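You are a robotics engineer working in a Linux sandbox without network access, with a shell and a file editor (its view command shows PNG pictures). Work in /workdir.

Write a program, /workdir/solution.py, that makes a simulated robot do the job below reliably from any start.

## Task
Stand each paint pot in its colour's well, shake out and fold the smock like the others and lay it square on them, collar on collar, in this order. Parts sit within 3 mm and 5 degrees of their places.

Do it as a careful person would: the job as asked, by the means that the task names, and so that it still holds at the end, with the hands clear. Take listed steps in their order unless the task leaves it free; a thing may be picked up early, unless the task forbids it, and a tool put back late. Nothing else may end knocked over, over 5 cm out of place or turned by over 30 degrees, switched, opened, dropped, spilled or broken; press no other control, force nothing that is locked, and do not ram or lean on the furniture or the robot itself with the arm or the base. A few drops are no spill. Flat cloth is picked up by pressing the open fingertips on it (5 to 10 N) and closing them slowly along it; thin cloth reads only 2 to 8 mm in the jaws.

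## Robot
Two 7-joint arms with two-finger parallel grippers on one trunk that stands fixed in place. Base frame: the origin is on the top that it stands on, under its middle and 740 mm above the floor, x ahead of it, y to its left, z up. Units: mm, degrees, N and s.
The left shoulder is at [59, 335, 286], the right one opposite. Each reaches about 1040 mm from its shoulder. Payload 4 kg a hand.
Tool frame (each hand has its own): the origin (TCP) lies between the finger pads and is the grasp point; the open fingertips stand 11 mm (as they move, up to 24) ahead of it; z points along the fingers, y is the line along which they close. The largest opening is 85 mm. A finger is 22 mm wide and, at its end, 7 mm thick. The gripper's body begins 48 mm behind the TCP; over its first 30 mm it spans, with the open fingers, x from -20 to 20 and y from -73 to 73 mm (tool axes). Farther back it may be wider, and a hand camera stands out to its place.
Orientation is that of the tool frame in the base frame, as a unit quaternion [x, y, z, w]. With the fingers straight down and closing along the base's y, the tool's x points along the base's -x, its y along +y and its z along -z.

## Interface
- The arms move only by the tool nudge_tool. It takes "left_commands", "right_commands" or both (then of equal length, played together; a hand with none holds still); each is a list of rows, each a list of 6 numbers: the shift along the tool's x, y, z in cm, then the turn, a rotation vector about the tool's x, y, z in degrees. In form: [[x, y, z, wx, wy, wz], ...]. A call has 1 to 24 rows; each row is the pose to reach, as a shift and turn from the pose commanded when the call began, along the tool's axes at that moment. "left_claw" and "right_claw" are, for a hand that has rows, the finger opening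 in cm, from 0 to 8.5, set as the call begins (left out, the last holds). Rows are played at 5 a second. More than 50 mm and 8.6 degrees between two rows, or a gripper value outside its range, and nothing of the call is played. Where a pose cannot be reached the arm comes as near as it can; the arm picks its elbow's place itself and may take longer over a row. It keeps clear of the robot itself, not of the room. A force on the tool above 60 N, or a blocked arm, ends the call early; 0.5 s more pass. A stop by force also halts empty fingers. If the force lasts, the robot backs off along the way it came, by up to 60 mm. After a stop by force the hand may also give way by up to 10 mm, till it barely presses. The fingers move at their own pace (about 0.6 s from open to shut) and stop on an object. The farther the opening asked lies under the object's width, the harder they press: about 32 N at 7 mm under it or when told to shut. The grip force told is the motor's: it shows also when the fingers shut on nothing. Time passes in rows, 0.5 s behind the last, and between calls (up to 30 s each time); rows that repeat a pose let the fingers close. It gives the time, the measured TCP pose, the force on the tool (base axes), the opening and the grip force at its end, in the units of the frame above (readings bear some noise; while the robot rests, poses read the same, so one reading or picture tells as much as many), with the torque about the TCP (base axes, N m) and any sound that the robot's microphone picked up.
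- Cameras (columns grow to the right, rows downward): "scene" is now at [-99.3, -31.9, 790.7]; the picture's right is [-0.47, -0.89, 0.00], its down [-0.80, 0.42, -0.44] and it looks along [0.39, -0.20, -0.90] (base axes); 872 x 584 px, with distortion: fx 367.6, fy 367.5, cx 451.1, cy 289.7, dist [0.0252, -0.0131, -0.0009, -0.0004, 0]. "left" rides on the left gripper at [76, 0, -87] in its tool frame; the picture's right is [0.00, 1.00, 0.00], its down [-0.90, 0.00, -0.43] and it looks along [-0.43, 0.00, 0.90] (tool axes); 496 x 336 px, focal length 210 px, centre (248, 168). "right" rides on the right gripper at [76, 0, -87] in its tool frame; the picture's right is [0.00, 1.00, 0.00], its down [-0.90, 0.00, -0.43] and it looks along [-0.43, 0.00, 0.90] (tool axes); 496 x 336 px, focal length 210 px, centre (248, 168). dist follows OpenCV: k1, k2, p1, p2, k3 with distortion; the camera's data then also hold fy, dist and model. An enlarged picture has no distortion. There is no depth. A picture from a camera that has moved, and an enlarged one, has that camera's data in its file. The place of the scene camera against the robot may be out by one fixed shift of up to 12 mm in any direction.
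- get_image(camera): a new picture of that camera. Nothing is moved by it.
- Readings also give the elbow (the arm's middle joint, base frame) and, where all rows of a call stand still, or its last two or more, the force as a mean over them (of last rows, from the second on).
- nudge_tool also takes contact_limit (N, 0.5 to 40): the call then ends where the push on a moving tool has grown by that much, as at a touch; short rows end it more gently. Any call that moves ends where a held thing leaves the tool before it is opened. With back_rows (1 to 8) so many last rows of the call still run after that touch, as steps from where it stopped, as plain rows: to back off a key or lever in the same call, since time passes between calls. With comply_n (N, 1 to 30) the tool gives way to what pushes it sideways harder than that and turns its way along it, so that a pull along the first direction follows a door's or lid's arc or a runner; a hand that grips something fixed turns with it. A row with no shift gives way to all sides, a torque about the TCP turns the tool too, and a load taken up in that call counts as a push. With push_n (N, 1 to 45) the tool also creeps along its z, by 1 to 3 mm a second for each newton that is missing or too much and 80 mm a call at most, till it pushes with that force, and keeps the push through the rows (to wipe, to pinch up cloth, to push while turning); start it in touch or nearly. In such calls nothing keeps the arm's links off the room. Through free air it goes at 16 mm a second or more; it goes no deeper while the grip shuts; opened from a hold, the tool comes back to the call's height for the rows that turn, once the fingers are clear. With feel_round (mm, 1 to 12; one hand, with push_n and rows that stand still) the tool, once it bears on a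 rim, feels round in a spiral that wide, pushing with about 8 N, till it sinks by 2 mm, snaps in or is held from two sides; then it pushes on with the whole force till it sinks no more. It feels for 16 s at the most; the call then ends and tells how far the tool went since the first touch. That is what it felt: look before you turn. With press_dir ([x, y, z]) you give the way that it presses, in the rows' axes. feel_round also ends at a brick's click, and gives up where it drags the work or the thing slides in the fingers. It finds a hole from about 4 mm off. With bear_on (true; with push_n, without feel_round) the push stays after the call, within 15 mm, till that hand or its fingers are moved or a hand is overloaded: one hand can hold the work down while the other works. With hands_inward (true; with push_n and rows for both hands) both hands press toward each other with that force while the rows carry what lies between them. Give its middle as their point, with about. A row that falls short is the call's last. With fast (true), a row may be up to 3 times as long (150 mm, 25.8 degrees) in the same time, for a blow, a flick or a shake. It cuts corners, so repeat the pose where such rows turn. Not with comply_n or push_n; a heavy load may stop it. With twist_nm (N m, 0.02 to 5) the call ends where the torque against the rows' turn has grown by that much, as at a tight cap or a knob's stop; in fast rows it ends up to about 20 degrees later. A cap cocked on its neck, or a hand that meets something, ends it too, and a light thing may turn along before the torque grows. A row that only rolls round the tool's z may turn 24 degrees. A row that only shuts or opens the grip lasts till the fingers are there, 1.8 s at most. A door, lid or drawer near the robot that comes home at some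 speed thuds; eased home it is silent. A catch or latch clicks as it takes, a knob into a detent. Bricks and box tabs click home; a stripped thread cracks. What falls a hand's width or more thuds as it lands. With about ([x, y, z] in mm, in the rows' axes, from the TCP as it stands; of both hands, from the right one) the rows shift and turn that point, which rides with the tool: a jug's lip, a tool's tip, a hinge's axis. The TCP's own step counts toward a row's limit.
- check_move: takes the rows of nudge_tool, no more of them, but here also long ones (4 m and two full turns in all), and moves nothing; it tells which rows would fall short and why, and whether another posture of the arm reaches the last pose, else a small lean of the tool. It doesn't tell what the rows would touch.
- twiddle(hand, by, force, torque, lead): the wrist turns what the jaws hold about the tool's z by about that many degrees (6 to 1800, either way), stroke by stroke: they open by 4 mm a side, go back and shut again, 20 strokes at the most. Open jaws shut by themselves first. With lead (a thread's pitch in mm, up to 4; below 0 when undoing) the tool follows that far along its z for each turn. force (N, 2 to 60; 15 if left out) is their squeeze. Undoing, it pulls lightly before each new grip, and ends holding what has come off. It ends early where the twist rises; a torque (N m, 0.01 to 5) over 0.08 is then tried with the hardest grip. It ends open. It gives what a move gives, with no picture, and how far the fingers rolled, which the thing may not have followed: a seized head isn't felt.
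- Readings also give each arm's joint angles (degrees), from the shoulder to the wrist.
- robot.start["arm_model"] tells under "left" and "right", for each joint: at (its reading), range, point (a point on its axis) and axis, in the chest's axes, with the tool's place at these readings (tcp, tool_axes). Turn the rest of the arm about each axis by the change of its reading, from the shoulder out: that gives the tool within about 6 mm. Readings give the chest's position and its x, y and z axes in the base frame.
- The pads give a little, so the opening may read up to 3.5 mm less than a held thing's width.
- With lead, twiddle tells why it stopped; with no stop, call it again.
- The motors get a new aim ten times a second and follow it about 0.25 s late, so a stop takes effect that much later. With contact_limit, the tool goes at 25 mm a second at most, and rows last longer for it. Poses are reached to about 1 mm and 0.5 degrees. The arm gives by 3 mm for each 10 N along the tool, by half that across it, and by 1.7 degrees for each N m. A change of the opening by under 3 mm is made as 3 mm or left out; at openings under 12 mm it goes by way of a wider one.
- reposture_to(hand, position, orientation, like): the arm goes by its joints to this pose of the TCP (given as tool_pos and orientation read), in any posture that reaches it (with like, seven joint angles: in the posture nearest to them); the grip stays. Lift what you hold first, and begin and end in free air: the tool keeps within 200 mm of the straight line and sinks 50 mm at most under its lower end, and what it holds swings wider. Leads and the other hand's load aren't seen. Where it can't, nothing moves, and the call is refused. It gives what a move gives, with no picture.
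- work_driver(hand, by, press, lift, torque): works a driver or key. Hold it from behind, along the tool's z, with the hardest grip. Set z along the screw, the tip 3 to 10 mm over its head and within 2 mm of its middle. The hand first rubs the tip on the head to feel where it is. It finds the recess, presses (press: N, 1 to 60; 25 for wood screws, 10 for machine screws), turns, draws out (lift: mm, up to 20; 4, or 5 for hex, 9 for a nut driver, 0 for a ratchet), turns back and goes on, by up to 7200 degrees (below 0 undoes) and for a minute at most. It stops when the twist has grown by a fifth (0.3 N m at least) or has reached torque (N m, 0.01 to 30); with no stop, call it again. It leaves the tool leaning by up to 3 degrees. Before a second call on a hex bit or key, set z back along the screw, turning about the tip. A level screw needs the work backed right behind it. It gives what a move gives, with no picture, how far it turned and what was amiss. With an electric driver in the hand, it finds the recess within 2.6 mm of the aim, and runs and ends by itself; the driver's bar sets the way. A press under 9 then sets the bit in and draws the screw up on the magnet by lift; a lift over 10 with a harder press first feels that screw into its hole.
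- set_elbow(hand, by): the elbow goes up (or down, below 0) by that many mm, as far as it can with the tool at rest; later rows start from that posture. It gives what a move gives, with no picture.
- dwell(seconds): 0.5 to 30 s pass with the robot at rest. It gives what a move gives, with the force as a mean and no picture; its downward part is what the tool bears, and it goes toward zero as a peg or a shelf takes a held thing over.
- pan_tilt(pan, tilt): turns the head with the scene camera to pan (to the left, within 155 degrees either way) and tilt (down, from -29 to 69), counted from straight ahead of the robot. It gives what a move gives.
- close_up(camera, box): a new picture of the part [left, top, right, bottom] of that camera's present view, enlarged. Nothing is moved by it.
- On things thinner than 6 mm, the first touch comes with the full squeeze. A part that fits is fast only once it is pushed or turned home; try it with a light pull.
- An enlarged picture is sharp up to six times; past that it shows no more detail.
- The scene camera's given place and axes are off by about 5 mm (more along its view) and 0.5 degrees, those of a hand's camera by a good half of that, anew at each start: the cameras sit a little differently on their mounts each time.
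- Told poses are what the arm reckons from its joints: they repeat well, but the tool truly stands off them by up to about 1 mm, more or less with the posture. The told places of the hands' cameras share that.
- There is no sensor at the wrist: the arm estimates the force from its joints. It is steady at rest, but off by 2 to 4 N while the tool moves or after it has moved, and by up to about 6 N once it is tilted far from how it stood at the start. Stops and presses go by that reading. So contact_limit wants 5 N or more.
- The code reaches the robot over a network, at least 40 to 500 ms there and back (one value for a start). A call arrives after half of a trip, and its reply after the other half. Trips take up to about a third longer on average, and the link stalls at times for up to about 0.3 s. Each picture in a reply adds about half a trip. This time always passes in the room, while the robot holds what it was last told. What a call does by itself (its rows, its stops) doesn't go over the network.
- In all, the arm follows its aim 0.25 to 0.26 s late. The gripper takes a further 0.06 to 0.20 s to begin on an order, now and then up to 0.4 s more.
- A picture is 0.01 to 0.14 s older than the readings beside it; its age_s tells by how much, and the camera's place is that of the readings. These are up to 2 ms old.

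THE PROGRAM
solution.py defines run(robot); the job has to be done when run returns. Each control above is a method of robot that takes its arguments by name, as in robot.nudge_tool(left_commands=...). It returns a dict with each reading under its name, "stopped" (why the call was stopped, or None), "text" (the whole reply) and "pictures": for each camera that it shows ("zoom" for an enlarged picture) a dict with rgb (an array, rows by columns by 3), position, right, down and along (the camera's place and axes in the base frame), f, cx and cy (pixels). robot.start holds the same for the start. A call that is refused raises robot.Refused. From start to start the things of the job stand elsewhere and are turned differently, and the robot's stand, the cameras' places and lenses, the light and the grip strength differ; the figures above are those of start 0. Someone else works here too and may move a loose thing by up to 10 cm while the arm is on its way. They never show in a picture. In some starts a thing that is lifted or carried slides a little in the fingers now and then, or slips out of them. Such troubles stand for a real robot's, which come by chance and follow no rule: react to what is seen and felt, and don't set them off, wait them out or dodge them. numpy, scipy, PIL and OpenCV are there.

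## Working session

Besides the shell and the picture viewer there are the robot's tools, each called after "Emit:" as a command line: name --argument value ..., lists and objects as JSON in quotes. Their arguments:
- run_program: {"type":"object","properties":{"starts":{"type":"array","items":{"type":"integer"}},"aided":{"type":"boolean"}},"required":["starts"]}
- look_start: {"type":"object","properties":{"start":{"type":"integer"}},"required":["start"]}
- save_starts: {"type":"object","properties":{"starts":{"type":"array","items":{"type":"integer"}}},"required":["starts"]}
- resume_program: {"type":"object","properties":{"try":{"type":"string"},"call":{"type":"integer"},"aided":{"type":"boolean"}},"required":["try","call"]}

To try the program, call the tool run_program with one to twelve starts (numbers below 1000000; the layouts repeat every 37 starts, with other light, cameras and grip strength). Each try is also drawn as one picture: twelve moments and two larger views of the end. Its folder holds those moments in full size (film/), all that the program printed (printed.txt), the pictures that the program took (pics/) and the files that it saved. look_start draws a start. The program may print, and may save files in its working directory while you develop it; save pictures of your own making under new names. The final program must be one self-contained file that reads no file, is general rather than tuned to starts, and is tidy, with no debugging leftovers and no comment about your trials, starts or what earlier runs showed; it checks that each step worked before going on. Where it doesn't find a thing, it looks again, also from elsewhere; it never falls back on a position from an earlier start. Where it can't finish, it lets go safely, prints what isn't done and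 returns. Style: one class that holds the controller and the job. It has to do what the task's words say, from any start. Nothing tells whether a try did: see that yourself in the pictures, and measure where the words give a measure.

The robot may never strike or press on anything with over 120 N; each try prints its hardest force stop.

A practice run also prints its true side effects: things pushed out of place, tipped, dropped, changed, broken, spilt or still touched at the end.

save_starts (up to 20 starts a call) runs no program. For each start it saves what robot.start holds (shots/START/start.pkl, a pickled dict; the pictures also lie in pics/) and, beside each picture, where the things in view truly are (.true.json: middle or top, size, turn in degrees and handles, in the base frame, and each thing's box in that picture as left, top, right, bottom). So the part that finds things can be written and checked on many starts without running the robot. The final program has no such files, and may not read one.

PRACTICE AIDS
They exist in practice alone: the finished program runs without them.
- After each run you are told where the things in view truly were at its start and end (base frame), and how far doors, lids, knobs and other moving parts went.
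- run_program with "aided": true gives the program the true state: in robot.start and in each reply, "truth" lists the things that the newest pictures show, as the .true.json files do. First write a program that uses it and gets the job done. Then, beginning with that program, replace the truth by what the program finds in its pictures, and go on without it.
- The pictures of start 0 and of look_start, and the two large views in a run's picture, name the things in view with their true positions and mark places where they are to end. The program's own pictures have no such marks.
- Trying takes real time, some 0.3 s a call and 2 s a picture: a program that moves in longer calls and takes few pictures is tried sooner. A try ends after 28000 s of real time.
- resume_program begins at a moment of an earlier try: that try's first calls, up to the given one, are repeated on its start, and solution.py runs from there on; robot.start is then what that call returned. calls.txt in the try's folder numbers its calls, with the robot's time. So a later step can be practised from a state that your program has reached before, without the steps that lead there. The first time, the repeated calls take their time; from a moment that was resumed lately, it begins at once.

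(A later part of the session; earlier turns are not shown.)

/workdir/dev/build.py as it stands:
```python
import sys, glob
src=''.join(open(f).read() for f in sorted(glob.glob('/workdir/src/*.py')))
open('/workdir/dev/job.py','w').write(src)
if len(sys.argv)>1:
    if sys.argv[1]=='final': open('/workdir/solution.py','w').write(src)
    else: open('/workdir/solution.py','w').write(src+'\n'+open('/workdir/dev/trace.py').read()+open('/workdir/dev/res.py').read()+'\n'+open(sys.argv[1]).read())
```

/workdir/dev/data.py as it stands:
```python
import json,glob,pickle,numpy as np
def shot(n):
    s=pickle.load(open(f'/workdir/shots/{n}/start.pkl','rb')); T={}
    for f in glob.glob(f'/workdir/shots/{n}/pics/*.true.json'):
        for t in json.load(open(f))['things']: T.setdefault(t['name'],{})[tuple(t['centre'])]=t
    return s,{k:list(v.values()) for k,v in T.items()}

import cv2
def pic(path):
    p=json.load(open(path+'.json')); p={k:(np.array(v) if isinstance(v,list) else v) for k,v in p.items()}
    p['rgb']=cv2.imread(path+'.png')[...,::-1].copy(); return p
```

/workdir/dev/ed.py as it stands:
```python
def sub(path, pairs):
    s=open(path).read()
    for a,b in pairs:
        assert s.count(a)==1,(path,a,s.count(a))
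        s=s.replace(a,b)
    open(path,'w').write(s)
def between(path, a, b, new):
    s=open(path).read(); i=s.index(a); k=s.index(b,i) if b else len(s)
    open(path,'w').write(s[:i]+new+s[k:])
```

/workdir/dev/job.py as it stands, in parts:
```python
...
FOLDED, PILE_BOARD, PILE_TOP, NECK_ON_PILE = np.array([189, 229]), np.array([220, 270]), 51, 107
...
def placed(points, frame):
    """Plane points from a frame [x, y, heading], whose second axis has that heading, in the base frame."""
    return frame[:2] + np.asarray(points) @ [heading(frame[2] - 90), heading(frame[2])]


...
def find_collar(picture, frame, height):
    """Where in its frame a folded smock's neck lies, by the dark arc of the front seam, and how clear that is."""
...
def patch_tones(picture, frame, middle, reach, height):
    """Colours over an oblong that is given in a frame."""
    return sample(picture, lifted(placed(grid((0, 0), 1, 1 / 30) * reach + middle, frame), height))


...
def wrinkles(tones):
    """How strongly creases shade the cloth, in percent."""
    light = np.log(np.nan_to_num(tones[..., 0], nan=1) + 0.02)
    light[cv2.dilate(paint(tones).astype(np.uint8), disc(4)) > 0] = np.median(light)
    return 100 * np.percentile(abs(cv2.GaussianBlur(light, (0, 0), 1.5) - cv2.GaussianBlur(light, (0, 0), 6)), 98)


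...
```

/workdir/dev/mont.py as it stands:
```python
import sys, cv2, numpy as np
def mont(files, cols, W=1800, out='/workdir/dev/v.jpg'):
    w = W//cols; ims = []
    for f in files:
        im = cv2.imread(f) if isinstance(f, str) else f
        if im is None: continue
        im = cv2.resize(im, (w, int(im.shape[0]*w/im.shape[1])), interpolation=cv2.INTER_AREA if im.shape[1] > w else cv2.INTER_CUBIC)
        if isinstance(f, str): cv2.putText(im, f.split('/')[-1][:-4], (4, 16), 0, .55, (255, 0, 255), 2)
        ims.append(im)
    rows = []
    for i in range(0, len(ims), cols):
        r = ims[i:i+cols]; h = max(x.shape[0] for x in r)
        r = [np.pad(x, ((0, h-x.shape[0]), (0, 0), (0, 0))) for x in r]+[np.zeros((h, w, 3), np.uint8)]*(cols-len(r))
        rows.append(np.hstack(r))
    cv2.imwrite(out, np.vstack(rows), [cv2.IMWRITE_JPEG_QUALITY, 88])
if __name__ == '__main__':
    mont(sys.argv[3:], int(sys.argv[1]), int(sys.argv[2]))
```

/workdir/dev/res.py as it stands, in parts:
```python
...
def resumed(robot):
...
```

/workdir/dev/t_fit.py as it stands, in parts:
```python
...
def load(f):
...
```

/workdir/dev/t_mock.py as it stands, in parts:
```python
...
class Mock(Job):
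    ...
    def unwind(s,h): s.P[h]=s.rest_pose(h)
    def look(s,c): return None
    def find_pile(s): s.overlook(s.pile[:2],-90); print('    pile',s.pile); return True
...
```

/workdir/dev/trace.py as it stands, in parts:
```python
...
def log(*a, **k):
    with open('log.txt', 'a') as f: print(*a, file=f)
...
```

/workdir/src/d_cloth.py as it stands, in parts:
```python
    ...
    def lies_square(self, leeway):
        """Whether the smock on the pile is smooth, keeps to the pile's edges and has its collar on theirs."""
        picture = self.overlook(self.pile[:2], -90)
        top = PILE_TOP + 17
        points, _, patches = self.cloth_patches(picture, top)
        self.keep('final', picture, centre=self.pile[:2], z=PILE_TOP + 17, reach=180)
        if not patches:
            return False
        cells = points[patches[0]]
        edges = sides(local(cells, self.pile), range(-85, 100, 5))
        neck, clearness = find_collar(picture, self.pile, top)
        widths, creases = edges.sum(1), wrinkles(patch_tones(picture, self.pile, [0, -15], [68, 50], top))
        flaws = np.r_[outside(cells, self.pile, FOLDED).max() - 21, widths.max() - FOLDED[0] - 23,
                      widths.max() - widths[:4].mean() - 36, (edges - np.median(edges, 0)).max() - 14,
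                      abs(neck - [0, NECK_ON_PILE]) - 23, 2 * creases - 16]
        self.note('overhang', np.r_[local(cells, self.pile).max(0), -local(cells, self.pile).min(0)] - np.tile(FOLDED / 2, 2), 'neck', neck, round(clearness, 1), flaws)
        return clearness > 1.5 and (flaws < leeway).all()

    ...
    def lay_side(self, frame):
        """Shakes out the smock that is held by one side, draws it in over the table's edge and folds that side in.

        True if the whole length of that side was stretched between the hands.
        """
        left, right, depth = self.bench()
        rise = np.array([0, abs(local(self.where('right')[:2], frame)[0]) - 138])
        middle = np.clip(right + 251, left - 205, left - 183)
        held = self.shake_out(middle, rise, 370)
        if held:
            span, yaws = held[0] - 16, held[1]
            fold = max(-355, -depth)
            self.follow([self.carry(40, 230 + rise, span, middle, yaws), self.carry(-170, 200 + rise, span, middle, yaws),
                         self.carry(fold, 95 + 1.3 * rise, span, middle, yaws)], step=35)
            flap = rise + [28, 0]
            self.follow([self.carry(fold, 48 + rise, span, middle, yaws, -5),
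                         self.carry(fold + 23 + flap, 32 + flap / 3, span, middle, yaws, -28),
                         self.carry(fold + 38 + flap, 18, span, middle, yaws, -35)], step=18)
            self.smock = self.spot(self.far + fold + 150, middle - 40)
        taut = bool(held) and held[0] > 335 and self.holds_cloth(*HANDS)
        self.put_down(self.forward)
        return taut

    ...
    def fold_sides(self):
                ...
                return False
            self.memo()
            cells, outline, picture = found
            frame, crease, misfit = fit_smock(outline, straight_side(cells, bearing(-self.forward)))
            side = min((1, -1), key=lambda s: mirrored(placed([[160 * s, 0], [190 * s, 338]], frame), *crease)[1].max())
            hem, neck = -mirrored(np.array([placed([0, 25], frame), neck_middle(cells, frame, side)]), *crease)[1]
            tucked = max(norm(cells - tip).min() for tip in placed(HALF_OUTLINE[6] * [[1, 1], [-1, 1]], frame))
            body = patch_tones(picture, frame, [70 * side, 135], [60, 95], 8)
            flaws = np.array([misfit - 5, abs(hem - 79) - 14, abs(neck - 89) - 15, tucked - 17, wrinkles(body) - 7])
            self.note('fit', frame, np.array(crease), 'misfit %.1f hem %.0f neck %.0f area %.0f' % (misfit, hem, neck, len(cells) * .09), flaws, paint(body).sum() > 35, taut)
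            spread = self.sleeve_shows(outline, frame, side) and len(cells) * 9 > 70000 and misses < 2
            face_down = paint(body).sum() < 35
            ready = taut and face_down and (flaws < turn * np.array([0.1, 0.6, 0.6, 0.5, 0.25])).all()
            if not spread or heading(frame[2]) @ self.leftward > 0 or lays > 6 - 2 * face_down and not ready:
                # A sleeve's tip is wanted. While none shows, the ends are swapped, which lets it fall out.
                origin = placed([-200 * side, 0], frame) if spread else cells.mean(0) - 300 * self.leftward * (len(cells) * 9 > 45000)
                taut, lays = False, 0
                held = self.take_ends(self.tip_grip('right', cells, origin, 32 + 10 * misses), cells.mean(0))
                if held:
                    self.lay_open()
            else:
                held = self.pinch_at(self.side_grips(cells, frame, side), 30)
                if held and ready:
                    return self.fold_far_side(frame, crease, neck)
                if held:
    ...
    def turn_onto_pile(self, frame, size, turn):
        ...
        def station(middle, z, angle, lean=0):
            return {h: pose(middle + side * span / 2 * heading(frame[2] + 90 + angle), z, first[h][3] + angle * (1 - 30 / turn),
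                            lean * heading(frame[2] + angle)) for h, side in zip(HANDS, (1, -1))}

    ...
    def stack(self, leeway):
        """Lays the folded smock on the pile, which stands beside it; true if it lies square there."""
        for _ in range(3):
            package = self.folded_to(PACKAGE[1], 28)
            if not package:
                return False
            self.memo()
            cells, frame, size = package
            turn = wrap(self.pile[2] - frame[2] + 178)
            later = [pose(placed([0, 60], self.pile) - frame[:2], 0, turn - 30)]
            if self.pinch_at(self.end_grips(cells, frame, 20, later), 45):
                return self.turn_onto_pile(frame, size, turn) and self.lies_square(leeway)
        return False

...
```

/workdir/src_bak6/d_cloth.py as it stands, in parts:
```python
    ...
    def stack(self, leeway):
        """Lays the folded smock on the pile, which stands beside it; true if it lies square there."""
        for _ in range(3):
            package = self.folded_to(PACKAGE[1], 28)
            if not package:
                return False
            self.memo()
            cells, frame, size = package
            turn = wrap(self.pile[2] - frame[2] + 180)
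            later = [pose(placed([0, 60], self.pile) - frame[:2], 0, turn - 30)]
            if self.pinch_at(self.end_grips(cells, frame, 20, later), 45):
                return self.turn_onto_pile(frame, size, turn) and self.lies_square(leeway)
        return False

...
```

View /workdir/dev/v1.jpg

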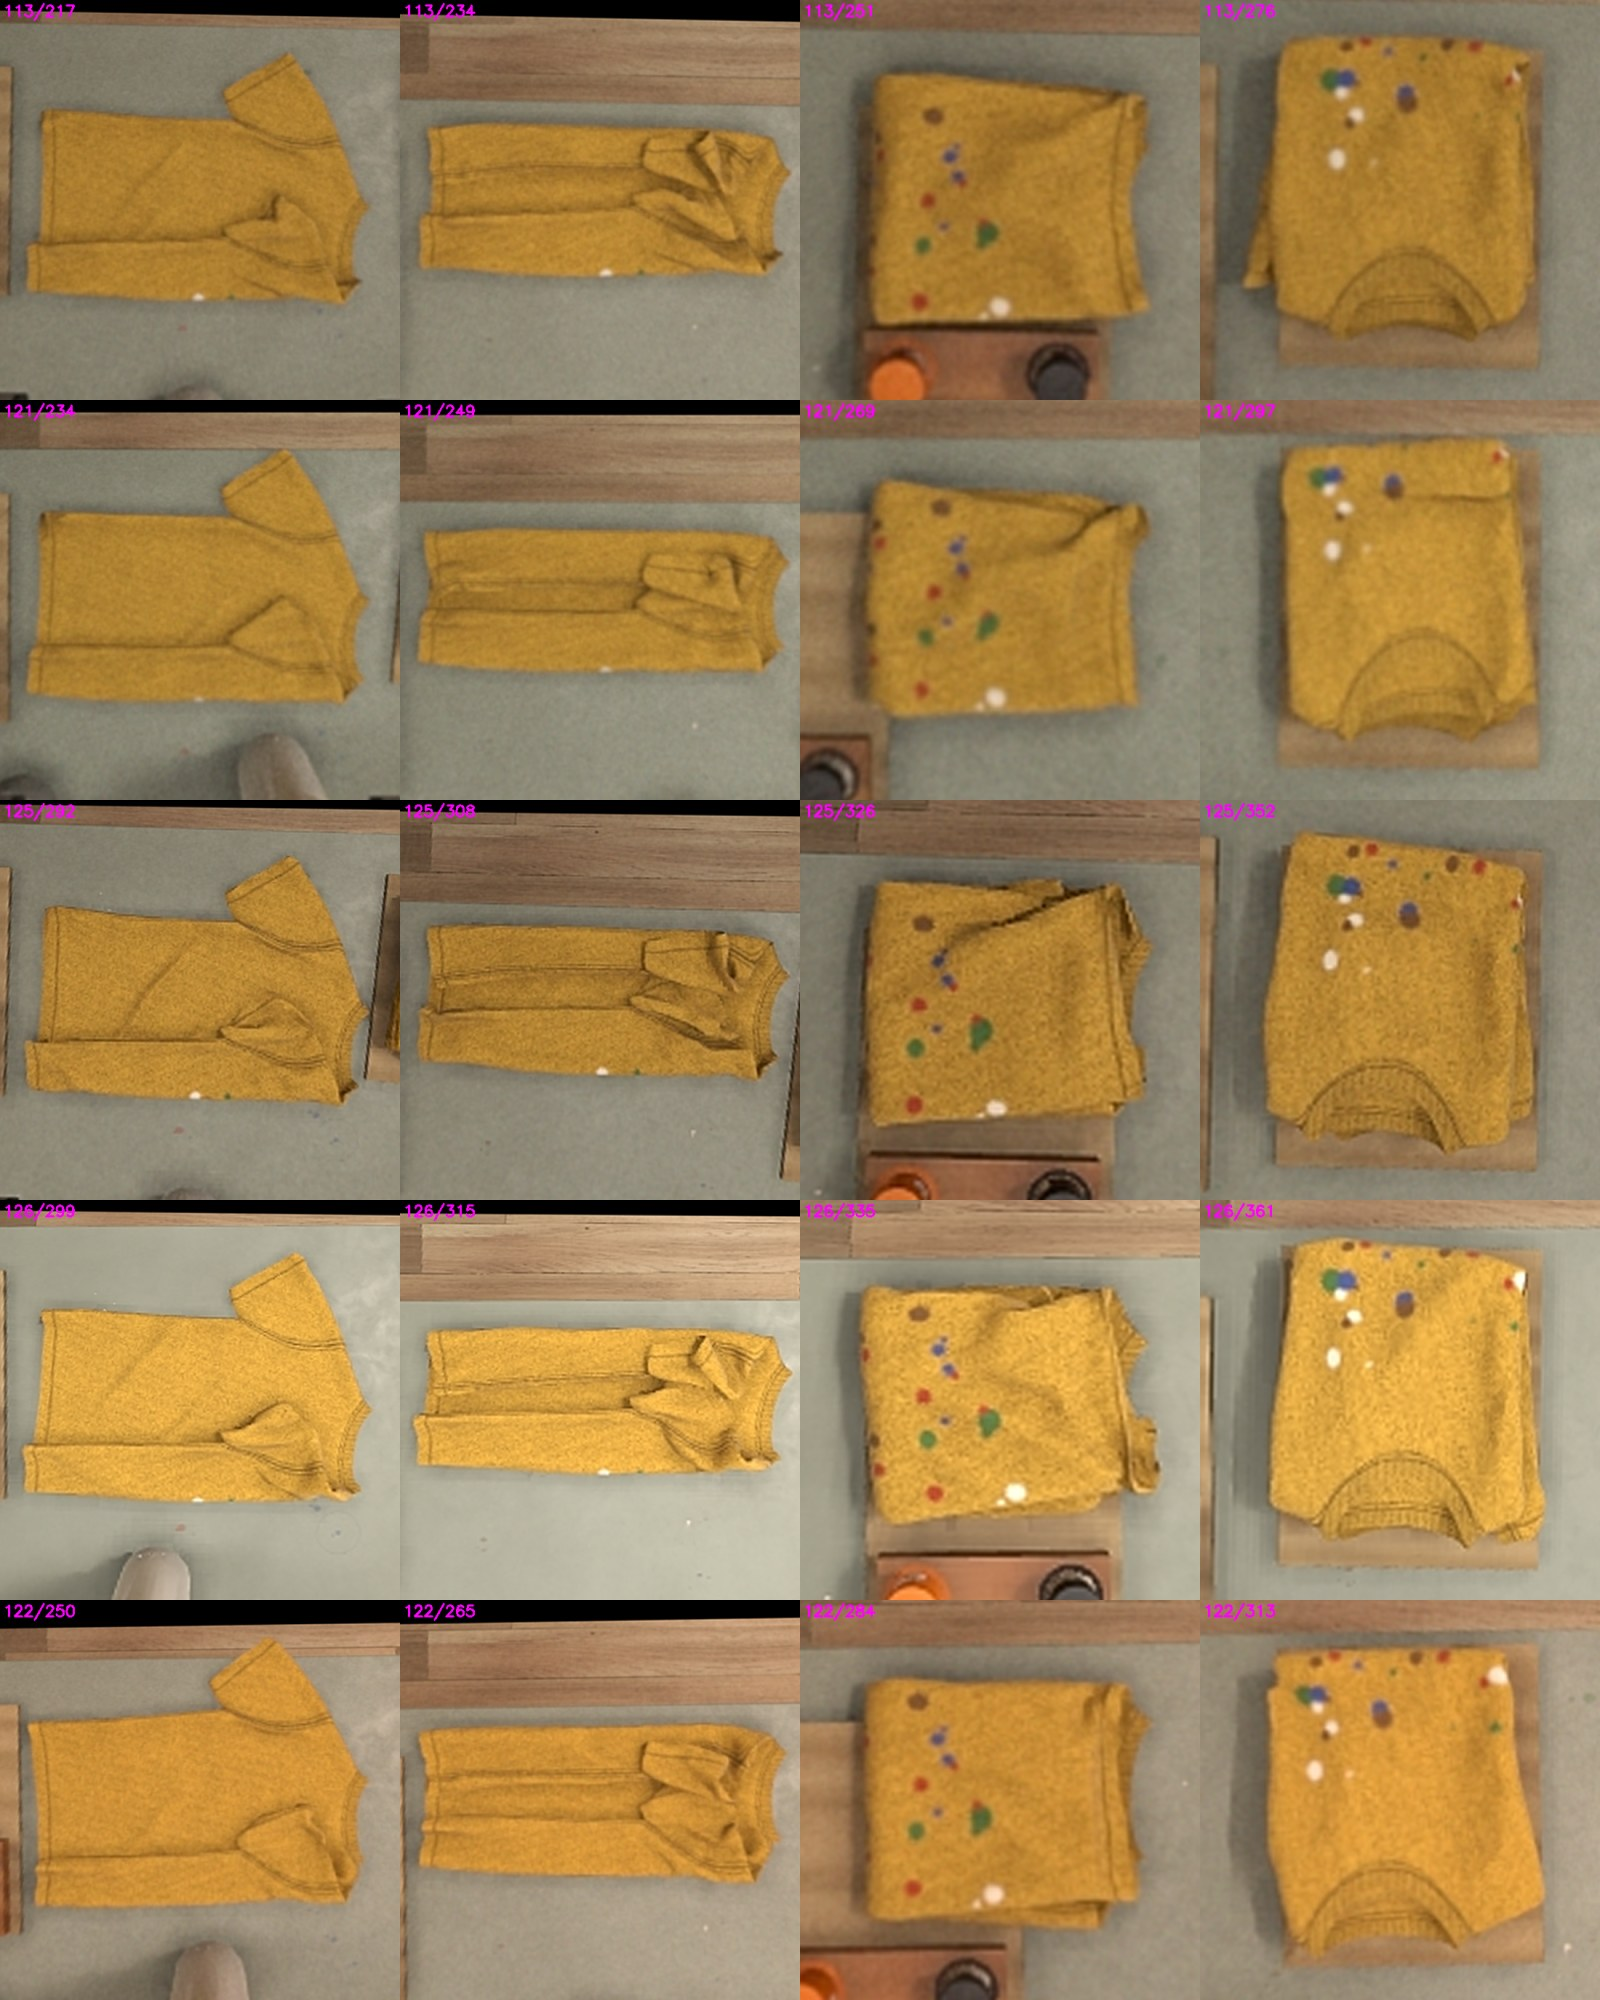

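View /workdir/dev/v.jpg

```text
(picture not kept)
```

```bash
cd /workdir; for s in 114 118 122 124 126 133; do grep -E "NOTE pinch" runs/047_start$s/log.txt | tail -1; done; cd dev; python - <<'E'
from t_fit import *
np.set_printoptions(precision=1)
for f in sorted(glob.glob('/workdir/runs/04[567]_*/*_final.pkl')):
    j,p=load(f); n=int(f.split('/')[-1].split('_')[0])
    ms=[m for m in glob.glob(f.rsplit('/',1)[0]+'/memo_*') if int(m.split('_')[-1][:-4])<n]
    pile=pickle.load(open(max(ms,key=lambda m:int(m.split('_')[-1][:-4])),'rb'))['pile']
    print(f[14:-10],np.array([wrinkles(patch_tones(p,pile,m,r,68)) for m,r in (([0,-15],[68,50]),([0,-25],[62,60]),([0,-30],[60,62]))]),find_collar(p,pile,68))
E
sed -i 's/def look(s,c): return None/def look(s,c): return None\n    def trailed(s,f,e): return f/' t_mock.py; python t_mock.py 3 v | tail -22
```

```text
NOTE pinch {'left': array([540.6,  96. ,  20. ,   4.8, -15.9,  -1.3]), 'right': array([395.9,  98.1,  20. ,   4.8,   8. ,   0.7])}
NOTE pinch {'left': array([528.2,  91.9,  20. ,  -1.4, -16. ,   0.4]), 'right': array([384.2,  91.9,  20. ,  -1.4,   8. ,  -0.2])}
NOTE pinch {'left': array([430.9,  25.4,  20. ,  -2.3, -16. ,   0.7]), 'right': array([286.7,  25.4,  20. ,  -2.3,   8. ,  -0.3])}
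NOTE pinch {'left': array([424. ,  17.3,  20. ,  -3.5, -16. ,   1. ]), 'right': array([279.9,  20.5,  20. ,  -3.5,   8. ,  -0.5])}
NOTE pinch {'left': array([491.2,  55.7,  20. ,   0.8, -16. ,  -0.2]), 'right': array([347.3,  49.6,  20. ,   0.8,   8. ,   0.1])}
NOTE pinch {'left': array([427.4,  20.5,  20. ,   0.3, -16. ,  -0.1]), 'right': array([283.4,  17.4,  20. ,   0.3,   8. ,   0. ])}
045_start37/301 [4.1 3.8 3.6] (array([  6., 105.]), np.float32(6.42515))
045_start41/391 [5.1 4.  3.8] (array([ -6., 113.]), np.float32(6.9809294))
045_start46/285 [4.7 3.2 3. ] (array([ 16., 103.]), np.float32(3.6365361))
045_start57/351 [6.4 5.3 6. ] (array([ 22., 107.]), np.float32(6.245203))
045_start59/341 [10.6  5.6  5.8] (array([52., 79.]), np.float32(1.7935421))
045_start61/288 [4.1 3.9 3.9] (array([-10., 113.]), np.float32(7.0379443))
045_start68/331 [4.2 4.6 3.8] (array([-8., 93.]), np.float32(3.9934902))
045_start70/311 [5.7 3.7 3.1] (array([  4., 103.]), np.float32(3.493905))
045_start72/382 [2.8 2.8 2.7] (array([-20., 109.]), np.float32(6.383411))
045_start73/299 [3.8 3.5 3.3] (array([-14., 101.]), np.float32(2.9869556))
046_start102/308 [4.5 4.6 4.5] (array([-14., 105.]), np.float32(6.3409796))
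046_start107/370 [7.1 7.1 6.9] (array([-12., 111.]), np.float32(4.6269083))
046_start108/321 [3.2 3.  2.9] (array([-22., 105.]), np.float32(6.494496))
046_start109/291 [3.7 4.  4.1] (array([-14., 115.]), np.float32(7.0791945))
046_start75/361 [4.6 3.5 3.2] (array([  2., 109.]), np.float32(6.1121097))
046_start80/372 [4.9 5.3 4.1] (array([ 0., 95.]), np.float32(7.241468))
046_start83/331 [3.9 3.2 3. ] (array([ 14., 107.]), np.float32(3.0246432))
046_start92/380 [3.3 3.5 3.7] (array([  6., 119.]), np.float32(4.153363))
046_start94/309 [4.  3.5 4.6] (array([-18., 115.]), np.float32(4.8530536))
047_start113/276 [5.3 4.8 4.6] (array([ -6., 101.]), np.float32(4.7568593))
047_start114/283 [4.4 4.2 4. ] (array([  4., 105.]), np.float32(4.6081066))
047_start116/286 [3.4 3.2 3. ] (array([ 10., 107.]), np.float32(5.2430973))
047_start118/284 [3.6 3.6 3.6] (array([  4., 111.]), np.float32(5.5754175))
047_start121/297 [4.8 6.2 6.4] (array([-16.,  87.]), np.float32(2.8864615))
047_start122/313 [4.3 4.3 3.9] (array([ 14., 111.]), np.float32(5.945738))
047_start123/345 [4.7 3.7 3.4] (array([ -8., 115.]), np.float32(7.4351416))
047_start124/358 [3.8 3.5 3.5] (array([ 10., 115.]), np.float32(5.6674466))
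047_start125/352 [5.1 5.3 5.3] (array([ 14., 109.]), np.float32(5.9646206))
047_start126/361 [6.7 5.7 5.6] (array([  0., 103.]), np.float32(6.962424))
047_start127/292 [3.  2.9 3.4] (array([-24., 115.]), np.float32(6.7089667))
047_start127/522 [3.8 3.8 3.9] (array([ -4., 113.]), np.float32(7.29168))
047_start133/369 [3.1 3.  3.1] (array([ 14., 115.]), np.float32(6.5256677))
047_start133/684 [3.3 3.  3.5] (array([-14., 119.]), np.float32(6.8242936))
    n 5 gap 564 r [ 421. -871.   21.  -83.   -1.    8.] roll -25..-25 slack 5
    n 4 gap 564 r [ 421. -871.   -9.  -83.   -1.    8.] roll -25..-25 slack 11
    n 34 gap 564 r [ 404. -371.   -9.  -90.   -0.    8.] roll -76..-25 slack 26
    n 6 gap 564 r [ 404. -401.  170.  -90.   -0.    8.] roll -73..-71 slack 93
    n 8 gap 472 r [ 404. -224.  443.  -90.    0.   -5.] roll -111..-71 slack 17
    pile [ 404. -250. -180.]
    n 12 gap 277 r [435.  -4. 443.   0.   5.   0.] roll -106..-43 slack 13
    pinch {'left': array([533.,  93.,  20.,   0., -16.,  -0.]), 'right': array([389.,  93.,  20.,   0.,   8.,   0.])}
    n 12 gap 45 l [533.  93.  42.   0. -16.   0.] roll 0..23 slack 71 r [389.  93.  42.  -0.   8.   0.] roll -56..-43 slack 13
    n 3 gap 45 l [533.  93.  20.   0. -16.   0.] roll 23..23 slack 89 r [389.  93.  20.   0.   8.   0.] roll -56..-56 slack 168
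    n 23 gap 44 l [ 257. -177.  305.   58.    3.   -6.] roll 24..127 slack 4 r [ 251. -323.  305.   58.   -4.    6.] roll -57..66 slack 19
    n 16 gap 45 l [ 479. -177.   71.   59.   33.   -6.] roll 116..127 slack 62 r [ 474. -323.   71.   56.   25.    5.] roll 61..66 slack 17
    n 6 gap 45 l [ 519. -177.  181.   59.   33.   -6.] roll 119..121 slack 113 r [ 514. -323.  181.   56.   25.    5.] roll 61..61 slack 32
    n 14 gap 79 l [477. 379. 330.   7.   0.   0.] roll 0..112 slack 79
    n 21 gap 472 r [ 404. -224.  443.  -90.    0.   -5.] roll -111..61 slack 17
    n 25 gap 348 r [ 404. -114.  130.   90.    0.   -8.] roll -105..53 slack 23
    n 5 gap 358 r [ 404. -114.   21.   90.    0.   -8.] roll 53..53 slack 170
    n 4 gap 367 r [ 404. -114.   -9.   90.    0.   -8.] roll 53..53 slack 166
    n 34 gap 384 r [ 389. -616.   -9.   97.    1.   -8.] roll 54..134 slack 74
    n 6 gap 564 r [ 386. -586.  170.   97.    1.   -8.] roll 130..132 slack 126
    n 25 gap 564 r [ 404. -710.  443.  -90.    0.   -5.] roll -44..130 slack 6
    pile [ 404. -736. -173.]
```

```bash
cd /workdir; cat dev/res.py dev/trace.py; ls dev/*.py; ls runs/047_start118/memo_* runs/047_start116/memo_*; cat src/z_note.py; grep -n "time" runs/047_start118/log.txt | tail -3; tail -5 runs/047_start118/log.txt | cut -c1-300
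```

```text
import glob
def resumed(robot):
    j = Traced(robot)
    best = (1e9, None)
    for f in glob.glob('/workdir/runs/*/memo_*.pkl'):
        if int(f.split('/')[3][:3]) < 29: continue
        near = [g for g in glob.glob(f.rsplit('/', 1)[0] + '/[0-9]*.pkl') if abs(int(g.rsplit('/', 1)[1][:3]) - int(f[-7:-4])) <= 1]
        m = pickle.load(open(f, 'rb'))
        s = m.get('at') or (pickle.load(open(near[-1], 'rb'))['state'] if near else None)
        if s is None: continue
        d = sum(norm(np.subtract(s[h + '_tool_pos'], robot.start[h + '_tool_pos'])) for h in HANDS) + abs(s['t'] - robot.start['t'])
        best = min(best, (d, f))
    j.recall(best[1]); log('MEMO', best)
    return j
def watch(j, target, frm=-100, dist=330, lean=65):
    """puts the left hand where its camera sees the target from the side"""
    d = np.r_[heading(frm) * np.sin(np.radians(lean)), -np.cos(np.radians(lean))]
    tip = np.array(target, float) - d * dist + [0, 0, 0]
    j.travel('left', pose(tip, max(tip[2], 90), frm, heading(frm) * lean), 85, 200)
def snap(j, name, target=None, reach=170, cam='left'):
    p = j.call('get_image', camera=cam)['pictures'][cam]
    if target is not None:
        c = project(p, np.array(target, float)); r = reach * p['f'] / norm(np.array(target) - p['position'])
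        h, w = p['rgb'].shape[:2]
        box = [max(0, c[0] - r * 1.3), max(0, c[1] - r * .9), min(w, c[0] + r * 1.3), min(h, c[1] + r * .9)]
        if box[2] - box[0] > 20 and box[3] - box[1] > 20:
            p = j.call('close_up', camera=cam, box=[int(x) for x in box])['pictures']['zoom']
    p['rgb'] = cv2.resize(p['rgb'], (496, int(496 * p['rgb'].shape[0] / p['rgb'].shape[1])))
    j.keep(name, p, raw=True)
def tell(j, what):
    t = [t for t in j.truth or [] if 'smock' in t['name']]
    log('TRUTH', what, t)
def final(j):
    j.keep('final', j.overlook(j.pile[:2], -90), centre=j.pile[:2], z=70, reach=180); tell(j, 'final')
import time, pickle, os
np.set_printoptions(precision=1, suppress=True, linewidth=220)
def log(*a, **k):
    with open('log.txt', 'a') as f: print(*a, file=f)
class Traced(Job):
    n = 0; truth = None; quiet = False; t0 = time.time()
    def __init__(s, robot):
        if 'arm_model' not in robot.start:
            robot.start['arm_model'] = pickle.load(open('/workdir/shots/1/start.pkl', 'rb'))['arm_model']
        s.truth = robot.start.get('truth')
        super().__init__(robot)
    def call(s, control, **k):
        t = time.time()
        try: o = super().call(control, **k)
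        except s.robot.Refused as e:
            log(f'[-] {control} REFUSED {e}', flush=True); raise
        s.n += 1
        if o.get('truth'): s.truth = o['truth']
        msg = f'[{s.n}] {control} {k.get("camera", "")} real={time.time()-t:.1f}/{time.time()-s.t0:.0f}'
        if 'left_tool_pos' in o:
            msg += f' t={o["t"]} {o["stopped"] or ""} ' + ' '.join(f'{a}={v}' for a, v in k.items() if 'commands' not in a and a not in ('position', 'orientation', 'like'))
            for h in HANDS:
                if h+'_commands' in k or k.get('hand') == h:
                    msg += f'\n      {h[0].upper()} n={len(k.get(h+"_commands", []))} {s.where(h)} w={o[h+"_grip_width"]} F={o[h+"_wrist_force"]} q={[round(x) for x in o[h+"_joint angles"]]}'
            extra = [l for l in o['text'].split('\n') if l.split(':')[0] not in o and l != o['stopped']]
            if extra: msg += '\n      ' + ' | '.join(extra)
        elif control == 'check_move': msg += ' ' + o['text']
        log(msg)
        return o
    def move(s, ways, *a, **k):
        ok = super().move(ways, *a, **k)
        if not ok: log('   SHORT', {h: (w if isinstance(w, np.ndarray) else w[-1]) for h, w in ways.items()}, flush=True)
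        return ok
    def note(s, *things): log('NOTE', *things)
    def keep(s, name, picture, **more):
        p = {k: v for k, v in picture.items() if k != 'tones'}
        p.update(more, truth=s.truth, table=dict(s.table_colour), state={k: v for k, v in s.state.items() if k != 'pictures'})
        pickle.dump(p, open(f'{s.n:03d}_{name}.pkl', 'wb'))
    def memo(s):
        s.grip({'right': None})
        s.at = {k: s.state[k] for k in ('t', 'left_tool_pos', 'right_tool_pos')}
        pickle.dump({k: v for k, v in s.__dict__.items() if k not in ('robot', 'state', 'truth')}, open(f'memo_{s.n:03d}.pkl', 'wb'))
    def recall(s, path):
        s.__dict__.update(pickle.load(open(path, 'rb')))
dev/base.py
dev/build.py
dev/c1.py
dev/c2.py
dev/c3.py
dev/callpic.py
dev/data.py
dev/e1.py
dev/e10.py
dev/e11.py
dev/e12.py
dev/e13.py
dev/e14.py
dev/e2.py
dev/e3.py
dev/e4.py
dev/e5.py
dev/e6.py
dev/e7.py
dev/e8.py
dev/e9.py
dev/ed.py
dev/f1.py
dev/full.py
dev/geo.py
dev/job.py
dev/k.py
dev/last.py
dev/lib.py
dev/lint.py
dev/mont.py
dev/o.py
dev/p1.py
dev/p2.py
dev/r19.py
dev/res.py
dev/show.py
dev/t.py
dev/t_bias.py
dev/t_collar.py
dev/t_collar2.py
dev/t_collar3.py
dev/t_colour.py
dev/t_final.py
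dev/t_fit.py
dev/t_flaps.py
dev/t_gate.py
dev/t_gate2.py
dev/t_held.py
dev/t_holder.py
dev/t_lays.py
dev/t_mock.py
dev/t_neck.py
dev/t_new.py
dev/t_pack.py
dev/t_pair.py
dev/t_sat.py
dev/t_scene.py
dev/t_seated.py
dev/t_seated2.py
dev/t_seated3.py
dev/t_seated4.py
dev/t_seq.py
dev/t_sleeve.py
dev/t_steps.py
dev/t_time.py
dev/t_trail.py
dev/t_trans.py
dev/t_trap.py
dev/t_true.py
dev/t_vis.py
dev/t_wall.py
dev/tr.py
dev/trace.py
dev/x1.py
dev/x2.py
dev/x3.py
dev/x4.py
dev/x5.py
dev/x6.py
runs/047_start116/memo_155.pkl
runs/047_start116/memo_182.pkl
runs/047_start116/memo_203.pkl
runs/047_start116/memo_224.pkl
runs/047_start116/memo_241.pkl
runs/047_start116/memo_271.pkl
runs/047_start116/memo_287.pkl
runs/047_start118/memo_155.pkl
runs/047_start118/memo_187.pkl
runs/047_start118/memo_207.pkl
runs/047_start118/memo_226.pkl
runs/047_start118/memo_241.pkl
runs/047_start118/memo_271.pkl
runs/047_start118/memo_285.pkl

    def note(self, *things):
        pass

    def keep(self, *things, **more):
        pass

    def memo(self):
        pass
[329] close_up right real=0.4/2169
NOTE seated black [-0.4 -6.1 -4. ] 0.82 0.1
[330] nudge_tool  real=2.5/2172 t=573.1  right_claw=8.5
      R n=10 [ 479.7 -333.4  330.7   -0.3    0.2    0.1] w=84.8 F=[-2.0, 1.1, -0.8] q=[-2, 15, -1, 81, 0, 84, 0]
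TRUTH end [{'name': 'paint pot', 'centre': [259.0, 106.0, 40.0], 'size': [38.0, 38.0, 45.0], 'yaw': 46.0, 'tilt': 0, 'foot_top_z': [17.0, 62.0]}, {'name': 'paint pot', 'centre': [259.0, 165.0, 40.0], 'size': [38.0, 38.0, 45.0], 'yaw': -149.0, 'tilt': 0, 'foot_top_z': [17.0, 62.0]}, {'name': 'paint p
```

```bash
cd /workdir; rm -rf src_bak7; cp -r src src_bak7; python - <<'E'
import sys; sys.path.insert(0,'dev')
from ed import *
sub('src/d_cloth.py',[
("abs(neck - 89) - 15,","abs(neck - 91) - 12,"),
("frame)[0]) - 138])","frame)[0]) - 140])"),
("""                # A sleeve's tip is wanted. While none shows, the ends are swapped, which lets it fall out.
                origin = placed([-200 * side, 0], frame) if spread else cells.mean(0) - 300 * self.leftward * (len(cells) * 9 > 45000)
""","""                # A sleeve's tip is wanted. While none shows, the other tips are taken by turns, which lets it fall out.
                way = (self.leftward, self.forward)[turn % 2] * (len(cells) * 9 > 45000)
                origin = placed([-200 * side, 0], frame) if spread else cells.mean(0) - 300 * way
"""),
("abs(neck - [0, NECK_ON_PILE]) - 23,","abs(neck - [0, NECK_ON_PILE]) - [23, 17],"),
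("frame[2] + 178)","frame[2] + 180)"),
("""first[h][3] + angle * (1 - 30 / turn),""","""first[h][3] + angle * (1 - 25 * side / turn),"""),
("0, turn - 30)]","0, turn - 25)]"),
])
E
python dev/build.py; cd dev; python t_mock.py 3 v | tail -17 | head -8; python t_mock.py all 2>&1 | tail -70; cd ..; cat > dev/r_stack.py <<'E'
def run(robot):
    j = resumed(robot)
    log('RESULT', j.stack(0))
E
python dev/build.py dev/r_stack.py
```

```text
    pile [ 404. -250. -180.]
    n 12 gap 277 r [435.  -4. 443.   0.   5.   0.] roll -106..-43 slack 13
    pinch {'left': array([533.,  93.,  20.,   0., -16.,  -0.]), 'right': array([389.,  93.,  20.,   0.,   8.,   0.])}
    n 12 gap 45 l [533.  93.  42.   0. -16.   0.] roll 0..23 slack 71 r [389.  93.  42.  -0.   8.   0.] roll -56..-43 slack 13
    n 3 gap 45 l [533.  93.  20.   0. -16.   0.] roll 23..23 slack 89 r [389.  93.  20.   0.   8.   0.] roll -56..-56 slack 168
    n 29 gap 45 l [ 254. -177.  305.   65.   -2.   -8.] roll 24..131 slack 4 r [ 254. -323.  305.  115.   -1.    9.] roll -57..128 slack 4
    n 16 gap 45 l [ 476. -177.   71.   68.   27.  -10.] roll 121..131 slack 86 r [ 476. -323.   71.  112.   29.   10.] roll 122..128 slack 4
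    n 6 gap 45 l [ 516. -177.  181.   68.   27.  -10.] roll 124..126 slack 125 r [ 516. -323.  181.  112.   29.   10.] roll 121..122 slack 19
    pile [ 394. -787. -177.]
    pile [ 394. -350. -180.]
    pile [ 394. -787. -177.]
start 19 holder [282.  15.] pile [ 401. -730. -163.]
    pile [ 401. -730. -163.]
    pile [ 401. -250. -180.]
    pile [ 401. -730. -163.]
start 20 holder [182. 165.] pile [ 299. -530.  178.]
  ! n 9 gap 30 l [431. 231.  35.   0.  -9.  -0.] roll 13..28 slack 82 r [291. 231.  35.   0.   9.   0.] roll -72..-58 slack 5
  ! n 6 gap 34 l [431. 155. 121.  -0. -11.  -0.] roll 14..22 slack 145 r [291. 155. 120.  -0.  13.   0.] roll -73..-72 slack 10
  ! n 23 gap 40 l [ 431. -147.   26.   -1.  -14.    4.] roll 25..49 slack 4 r [ 291. -147.   26.    1.   -3.   56.] roll -71..22 slack -15
    pile [ 299. -530.  178.]
    pile [ 320. -320. -180.]
    pile [ 299. -530.  178.]
start 21 holder [282.  15.] pile [ 394. -740.  176.]
    pile [ 394. -740.  176.]
    pile [ 394. -250. -180.]
    pile [ 394. -740.  176.]
start 22 holder [182. -85.] pile [ 300. -748.  174.]
    pile [ 300. -748.  174.]
    pile [ 340. -350. -180.]
    pile [ 300. -748.  174.]
start 24 holder [189.  68.] pile [ 816. -389. -138.]
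    pile [ 816. -389. -138.]
    pile [ 742. -307. -138.]
    pile [ 669. -226. -138.]
    pile [ 601. -159. -135.]
    pile [ 816. -389. -138.]
start 25 holder [282.  15.] pile [ 382. -746. -176.]
    pile [ 382. -746. -176.]
    pile [ 382. -250. -180.]
    pile [ 382. -746. -176.]
start 26 holder [282.  15.] pile [ 406. -770.  178.]
    pile [ 406. -770.  178.]
    pile [ 406. -250. -180.]
    pile [ 406. -770.  178.]
start 27 holder [282.  15.] pile [ 391. -665. -176.]
    pile [ 391. -665. -176.]
    pile [ 391. -250. -180.]
    pile [ 391. -665. -176.]
start 29 holder [282. 115.] pile [ 405. -655. -176.]
    pile [ 405. -655. -176.]
    pile [ 405. -250. -180.]
    pile [ 405. -655. -176.]
start 30 holder [182. 115.] pile [ 308. -632.  173.]
  ! n 10 gap 30 l [431. 231.  35.  -0.  -9.  -0.] roll 13..32 slack 59 r [291. 231.  35.  -0.   9.   0.] roll -72..-54 slack 5
  ! n 6 gap 34 l [431. 155. 121.   0. -11.  -0.] roll 14..22 slack 145 r [291. 155. 120.  -0.  13.   0.] roll -73..-72 slack 10
  ! n 24 gap 41 l [ 431. -147.   26.   -2.  -20.    3.] roll 25..49 slack 4 r [ 291. -147.   26.    0.   -5.   52.] roll -71..18 slack -12
    pile [ 308. -632.  173.]
    pile [ 340. -323. -180.]
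    pile [ 308. -632.  173.]
start 31 holder [282. -85.] pile [ 401. -807. -179.]
    pile [ 401. -807. -179.]
    pile [ 401. -350. -180.]
    pile [ 401. -807. -179.]
start 34 holder [282. -85.] pile [ 400. -798.  166.]
    pile [ 400. -798.  166.]
    pile [ 400. -350. -180.]
    pile [ 400. -798.  166.]
start 35 holder [182.  65.] pile [ 282. -634. -180.]
  ! n 12 gap 30 l [431. 231.  35.  -0.  -9.  -0.] roll 13..35 slack 33 r [291. 231.  35.  -0.   9.   0.] roll -72..-50 slack 5
  ! n 6 gap 34 l [431. 155. 121.  -0. -11.  -0.] roll 14..22 slack 145 r [291. 155. 120.  -0.  13.   0.] roll -73..-72 slack 10
  ! n 24 gap 41 l [ 431. -147.   26.   -2.  -20.    3.] roll 25..49 slack 4 r [ 291. -147.   26.    0.   -5.   52.] roll -71..18 slack -12
    pile [ 282. -634. -180.]
    pile [ 321. -320. -180.]
    pile [ 282. -634. -180.]
start 36 holder [232. -35.] pile [ 355. -761.  175.]
    pile [ 355. -761.  175.]
    pile [ 355. -300. -180.]
    pile [ 355. -761.  175.]
```

```bash
cd /workdir/dev; python t_mock.py all v 2>&1 | grep -E "^start|305\.| 71\. " | cut -c1-200 | awk 'NR<=120' | grep -vE "^start" | awk '{print}' | sort | uniq -c | sort -k2,2 | head -70
```

```text
      1     n 16 gap 44 l [ 392. -247.   71.   65.   18.   -4.] roll 131..144 slack 5 r [ 392. -393.   71.  113.   20.   14.] roll 142..146 slack 6
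      1     n 16 gap 44 l [ 393. -247.   71.   65.   18.   -4.] roll 131..144 slack 5 r [ 393. -393.   71.  113.   20.   14.] roll 141..145 slack 7
      1     n 16 gap 44 l [ 409. -277.   71.   66.   23.   -6.] roll 131..143 slack 3 r [ 409. -423.   71.  112.   22.   13.] roll 146..151 slack 3
      1     n 16 gap 44 l [ 412. -250.   71.   67.   30.   -8.] roll 130..142 slack 2 r [ 412. -396.   71.  113.   18.   12.] roll 141..145 slack 4
      1     n 16 gap 44 l [ 412. -277.   71.   66.   24.   -6.] roll 131..143 slack 4 r [ 412. -423.   71.  112.   22.   13.] roll 146..151 slack 6
      1     n 16 gap 44 l [ 413. -227.   71.   67.   30.   -8.] roll 129..142 slack 14 r [ 413. -373.   71.  113.   18.   12.] roll 136..143 slack 10
      1     n 16 gap 44 l [ 413. -250.   71.   67.   30.   -8.] roll 130..142 slack 2 r [ 413. -396.   71.  113.   18.   12.] roll 141..145 slack 4
      1     n 16 gap 44 l [ 428. -227.   71.   68.   29.   -9.] roll 127..140 slack 20 r [ 428. -373.   71.  113.   20.   12.] roll 136..142 slack 11
      1     n 16 gap 44 l [ 444. -227.   71.   68.   28.   -9.] roll 126..137 slack 29 r [ 444. -373.   71.  113.   25.   11.] roll 134..140 slack 4
      1     n 16 gap 45 l [ 413. -250.   71.   67.   29.   -8.] roll 130..142 slack 2 r [ 413. -396.   71.  113.   20.   12.] roll 142..143 slack 4
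      1     n 16 gap 45 l [ 452. -177.   71.   68.   28.  -10.] roll 123..134 slack 69 r [ 452. -323.   71.  113.   25.   10.] roll 123..129 slack 4
      1     n 16 gap 45 l [ 455. -177.   71.   68.   28.  -10.] roll 123..133 slack 71 r [ 455. -323.   71.  113.   25.   10.] roll 123..129 slack 4
      1     n 16 gap 45 l [ 456. -177.   71.   68.   27.  -10.] roll 122..133 slack 72 r [ 456. -323.   71.  113.   25.   10.] roll 123..129 slack 4
      1     n 16 gap 45 l [ 460. -177.   71.   68.   27.  -10.] roll 122..133 slack 74 r [ 460. -323.   71.  113.   25.   10.] roll 123..129 slack 4
      1     n 16 gap 45 l [ 464. -177.   71.   68.   27.  -10.] roll 122..132 slack 77 r [ 464. -323.   71.  112.   26.   10.] roll 123..128 slack 4
      1     n 16 gap 45 l [ 466. -176.   71.   68.   27.  -10.] roll 121..132 slack 80 r [ 466. -322.   71.  113.   27.   10.] roll 123..128 slack 4
      1     n 16 gap 45 l [ 466. -176.   71.   68.   27.  -10.] roll 122..132 slack 79 r [ 466. -322.   71.  113.   27.   10.] roll 123..128 slack 4
      1     n 16 gap 45 l [ 466. -277.   71.   68.   26.   -9.] roll 127..137 slack 16 r [ 466. -423.   71.  112.   31.    9.] roll 141..148 slack 14
      1     n 16 gap 45 l [ 467. -177.   71.   68.   27.  -10.] roll 122..132 slack 79 r [ 467. -323.   71.  113.   27.   10.] roll 123..128 slack 4
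      1     n 16 gap 45 l [ 468. -177.   71.   68.   27.  -10.] roll 121..132 slack 81 r [ 468. -323.   71.  113.   27.   10.] roll 123..128 slack 4
      1     n 16 gap 45 l [ 472. -277.   71.   68.   25.   -9.] roll 127..136 slack 21 r [ 472. -423.   71.  113.   34.    8.] roll 140..149 slack 4
      1     n 16 gap 45 l [ 474. -177.   71.   68.   27.  -10.] roll 121..131 slack 84 r [ 474. -323.   71.  112.   28.   10.] roll 122..128 slack 4
      1     n 16 gap 45 l [ 474. -277.   71.   68.   25.   -9.] roll 127..136 slack 23 r [ 474. -423.   71.  113.   34.    8.] roll 140..150 slack 5
      1     n 16 gap 45 l [ 476. -177.   71.   68.   27.  -10.] roll 121..131 slack 86 r [ 476. -323.   71.  112.   29.   10.] roll 122..128 slack 4
      1     n 16 gap 45 l [ 478. -177.   71.   68.   26.  -10.] roll 121..131 slack 89 r [ 478. -323.   71.  112.   29.    9.] roll 122..128 slack 4
      1     n 16 gap 45 l [ 478. -177.   71.   68.   27.  -10.] roll 121..131 slack 88 r [ 478. -323.   71.  112.   29.   10.] roll 122..128 slack 4
      1     n 16 gap 45 l [ 479. -177.   71.   68.   26.  -10.] roll 120..131 slack 88 r [ 479. -323.   71.  112.   29.    9.] roll 122..128 slack 4
      1     n 16 gap 45 l [ 480. -177.   71.   68.   26.  -10.] roll 120..130 slack 90 r [ 480. -323.   71.  112.   29.    9.] roll 122..127 slack 4
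      1     n 16 gap 45 l [601. -56.  71. 113.  24.  11.] roll 154..164 slack 30 r [ 704. -159.   71.  158.   18.   29.] roll 155..162 slack 71
      1     n 16 gap 45 l [612. -43.  71. 113.  24.  11.] roll 152..163 slack 33 r [ 715. -146.   71.  158.   18.   29.] roll 154..161 slack 59
      1     n 18 gap 45 l [531. 305.  35. -15.  -2.  15.] roll -3..35 slack 33 r [391. 305.  35. 151.   4.  17.] roll 90..107 slack 28
      1     n 29 gap 44 l [ 190. -227.  305.   65.    3.  -13.] roll 30..142 slack 4 r [ 190. -373.  305.  115.  -11.    6.] roll -60..136 slack 4
      1     n 29 gap 44 l [ 205. -227.  305.   65.    2.  -13.] roll 30..140 slack 4 r [ 205. -373.  305.  115.   -9.    6.] roll -60..137 slack 4
      1     n 29 gap 44 l [ 222. -227.  305.   65.    1.  -11.] roll 30..137 slack 4 r [ 222. -373.  305.  115.   -5.    7.] roll -60..139 slack 4
      1     n 29 gap 44 l [ 244. -177.  305.   65.   -2.   -8.] roll 24..132 slack 4 r [ 244. -323.  305.  115.   -3.    9.] roll -57..128 slack 4
      1     n 29 gap 45 l [ 170. -247.  305.   65.    3.  -18.] roll 35..144 slack 4 r [ 170. -393.  305.  115.  -12.    7.] roll -64..145 slack 4
      1     n 29 gap 45 l [ 171. -247.  305.   65.    3.  -18.] roll 35..144 slack 4 r [ 171. -393.  305.  115.  -12.    7.] roll -64..145 slack 4
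      1     n 29 gap 45 l [ 190. -277.  305.   65.    5.  -22.] roll 35..143 slack 4 r [ 190. -423.  305.  115.   -7.    5.] roll -64..151 slack 4
      1     n 29 gap 45 l [ 229. -177.  305.   65.   -2.   -8.] roll 24..134 slack 4 r [ 229. -323.  305.  115.   -5.    9.] roll -57..129 slack 4
      1     n 29 gap 45 l [ 232. -177.  305.   65.   -2.   -8.] roll 24..133 slack 4 r [ 232. -323.  305.  115.   -5.    9.] roll -57..129 slack 4
      1     n 29 gap 45 l [ 234. -177.  305.   65.   -2.   -8.] roll 24..133 slack 4 r [ 234. -323.  305.  115.   -4.    9.] roll -57..129 slack 5
      1     n 29 gap 45 l [ 237. -177.  305.   65.   -2.   -8.] roll 24..133 slack 4 r [ 237. -323.  305.  115.   -4.    9.] roll -57..129 slack 4
      1     n 29 gap 45 l [ 241. -177.  305.   65.   -2.   -8.] roll 24..132 slack 4 r [ 241. -323.  305.  115.   -3.    9.] roll -57..128 slack 4
      1     n 29 gap 45 l [ 243. -176.  305.   65.   -2.   -8.] roll 24..132 slack 4 r [ 243. -322.  305.  115.   -3.    9.] roll -57..128 slack 4
      1     n 29 gap 45 l [ 244. -176.  305.   65.   -2.   -8.] roll 24..132 slack 4 r [ 244. -322.  305.  115.   -3.    9.] roll -57..128 slack 4
      1     n 29 gap 45 l [ 244. -277.  305.   65.    3.  -15.] roll 24..137 slack 4 r [ 244. -423.  305.  115.    1.    4.] roll -57..147 slack 14
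      1     n 29 gap 45 l [ 246. -177.  305.   65.   -2.   -8.] roll 24..132 slack 4 r [ 246. -323.  305.  115.   -2.    9.] roll -57..128 slack 4
      1     n 29 gap 45 l [ 250. -277.  305.   65.    1.  -12.] roll 24..136 slack 4 r [ 250. -423.  305.  115.    1.    5.] roll -57..149 slack 21
      1     n 29 gap 45 l [ 251. -177.  305.   65.   -2.   -8.] roll 24..131 slack 4 r [ 251. -323.  305.  115.   -1.    9.] roll -57..128 slack 4
      1     n 29 gap 45 l [ 251. -277.  305.   65.    0.  -11.] roll 24..136 slack 4 r [ 251. -423.  305.  115.    1.    6.] roll -57..150 slack 23
      1     n 29 gap 45 l [ 254. -177.  305.   65.   -2.   -8.] roll 24..131 slack 4 r [ 254. -323.  305.  115.   -1.    9.] roll -57..128 slack 4
      1     n 29 gap 45 l [ 255. -177.  305.   65.   -2.   -8.] roll 24..131 slack 4 r [ 255. -323.  305.  115.   -1.    9.] roll -57..128 slack 4
      1     n 29 gap 45 l [ 258. -177.  305.   65.   -2.   -8.] roll 24..130 slack 4 r [ 258. -323.  305.  115.   -0.    9.] roll -57..127 slack 4
      1     n 29 gap 45 l [ 443. -214.  305.  110.    7.  -11.] roll 59..165 slack 24 r [ 546. -317.  305.  160.   -2.    3.] roll -10..161 slack 65
      1     n 29 gap 45 l [ 455. -200.  305.  110.    8.  -11.] roll 59..163 slack 27 r [ 558. -303.  305.  160.   -2.    3.] roll -10..159 slack 63
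      1     n 31 gap 44 l [ 186. -277.  305.   65.    4.  -22.] roll 35..143 slack 3 r [ 186. -423.  305.  115.   -6.    5.] roll -64..151 slack 3
      2     n 12 gap 40 l [531. 305.  35.  -0. -12.  -1.] roll 2..31 slack 46 r [391. 305.  35.   0.  11.   5.] roll -66..-54 slack 38
      2     n 29 gap 45 l [ 256. -177.  305.   65.   -2.   -8.] roll 24..131 slack 4 r [ 256. -323.  305.  115.   -1.    9.] roll -57..128 slack 4
      3     n 29 gap 45 l [ 190. -250.  305.   65.    3.  -16.] roll 35..142 slack 2 r [ 190. -396.  305.  115.   -9.    5.] roll -64..142 slack 3
      6     n 15 gap 40 l [531. 305.  35.  -0. -12.  -1.] roll 2..40 slack 27 r [391. 305.  35.   0.  11.   5.] roll -66..-50 slack 35
```

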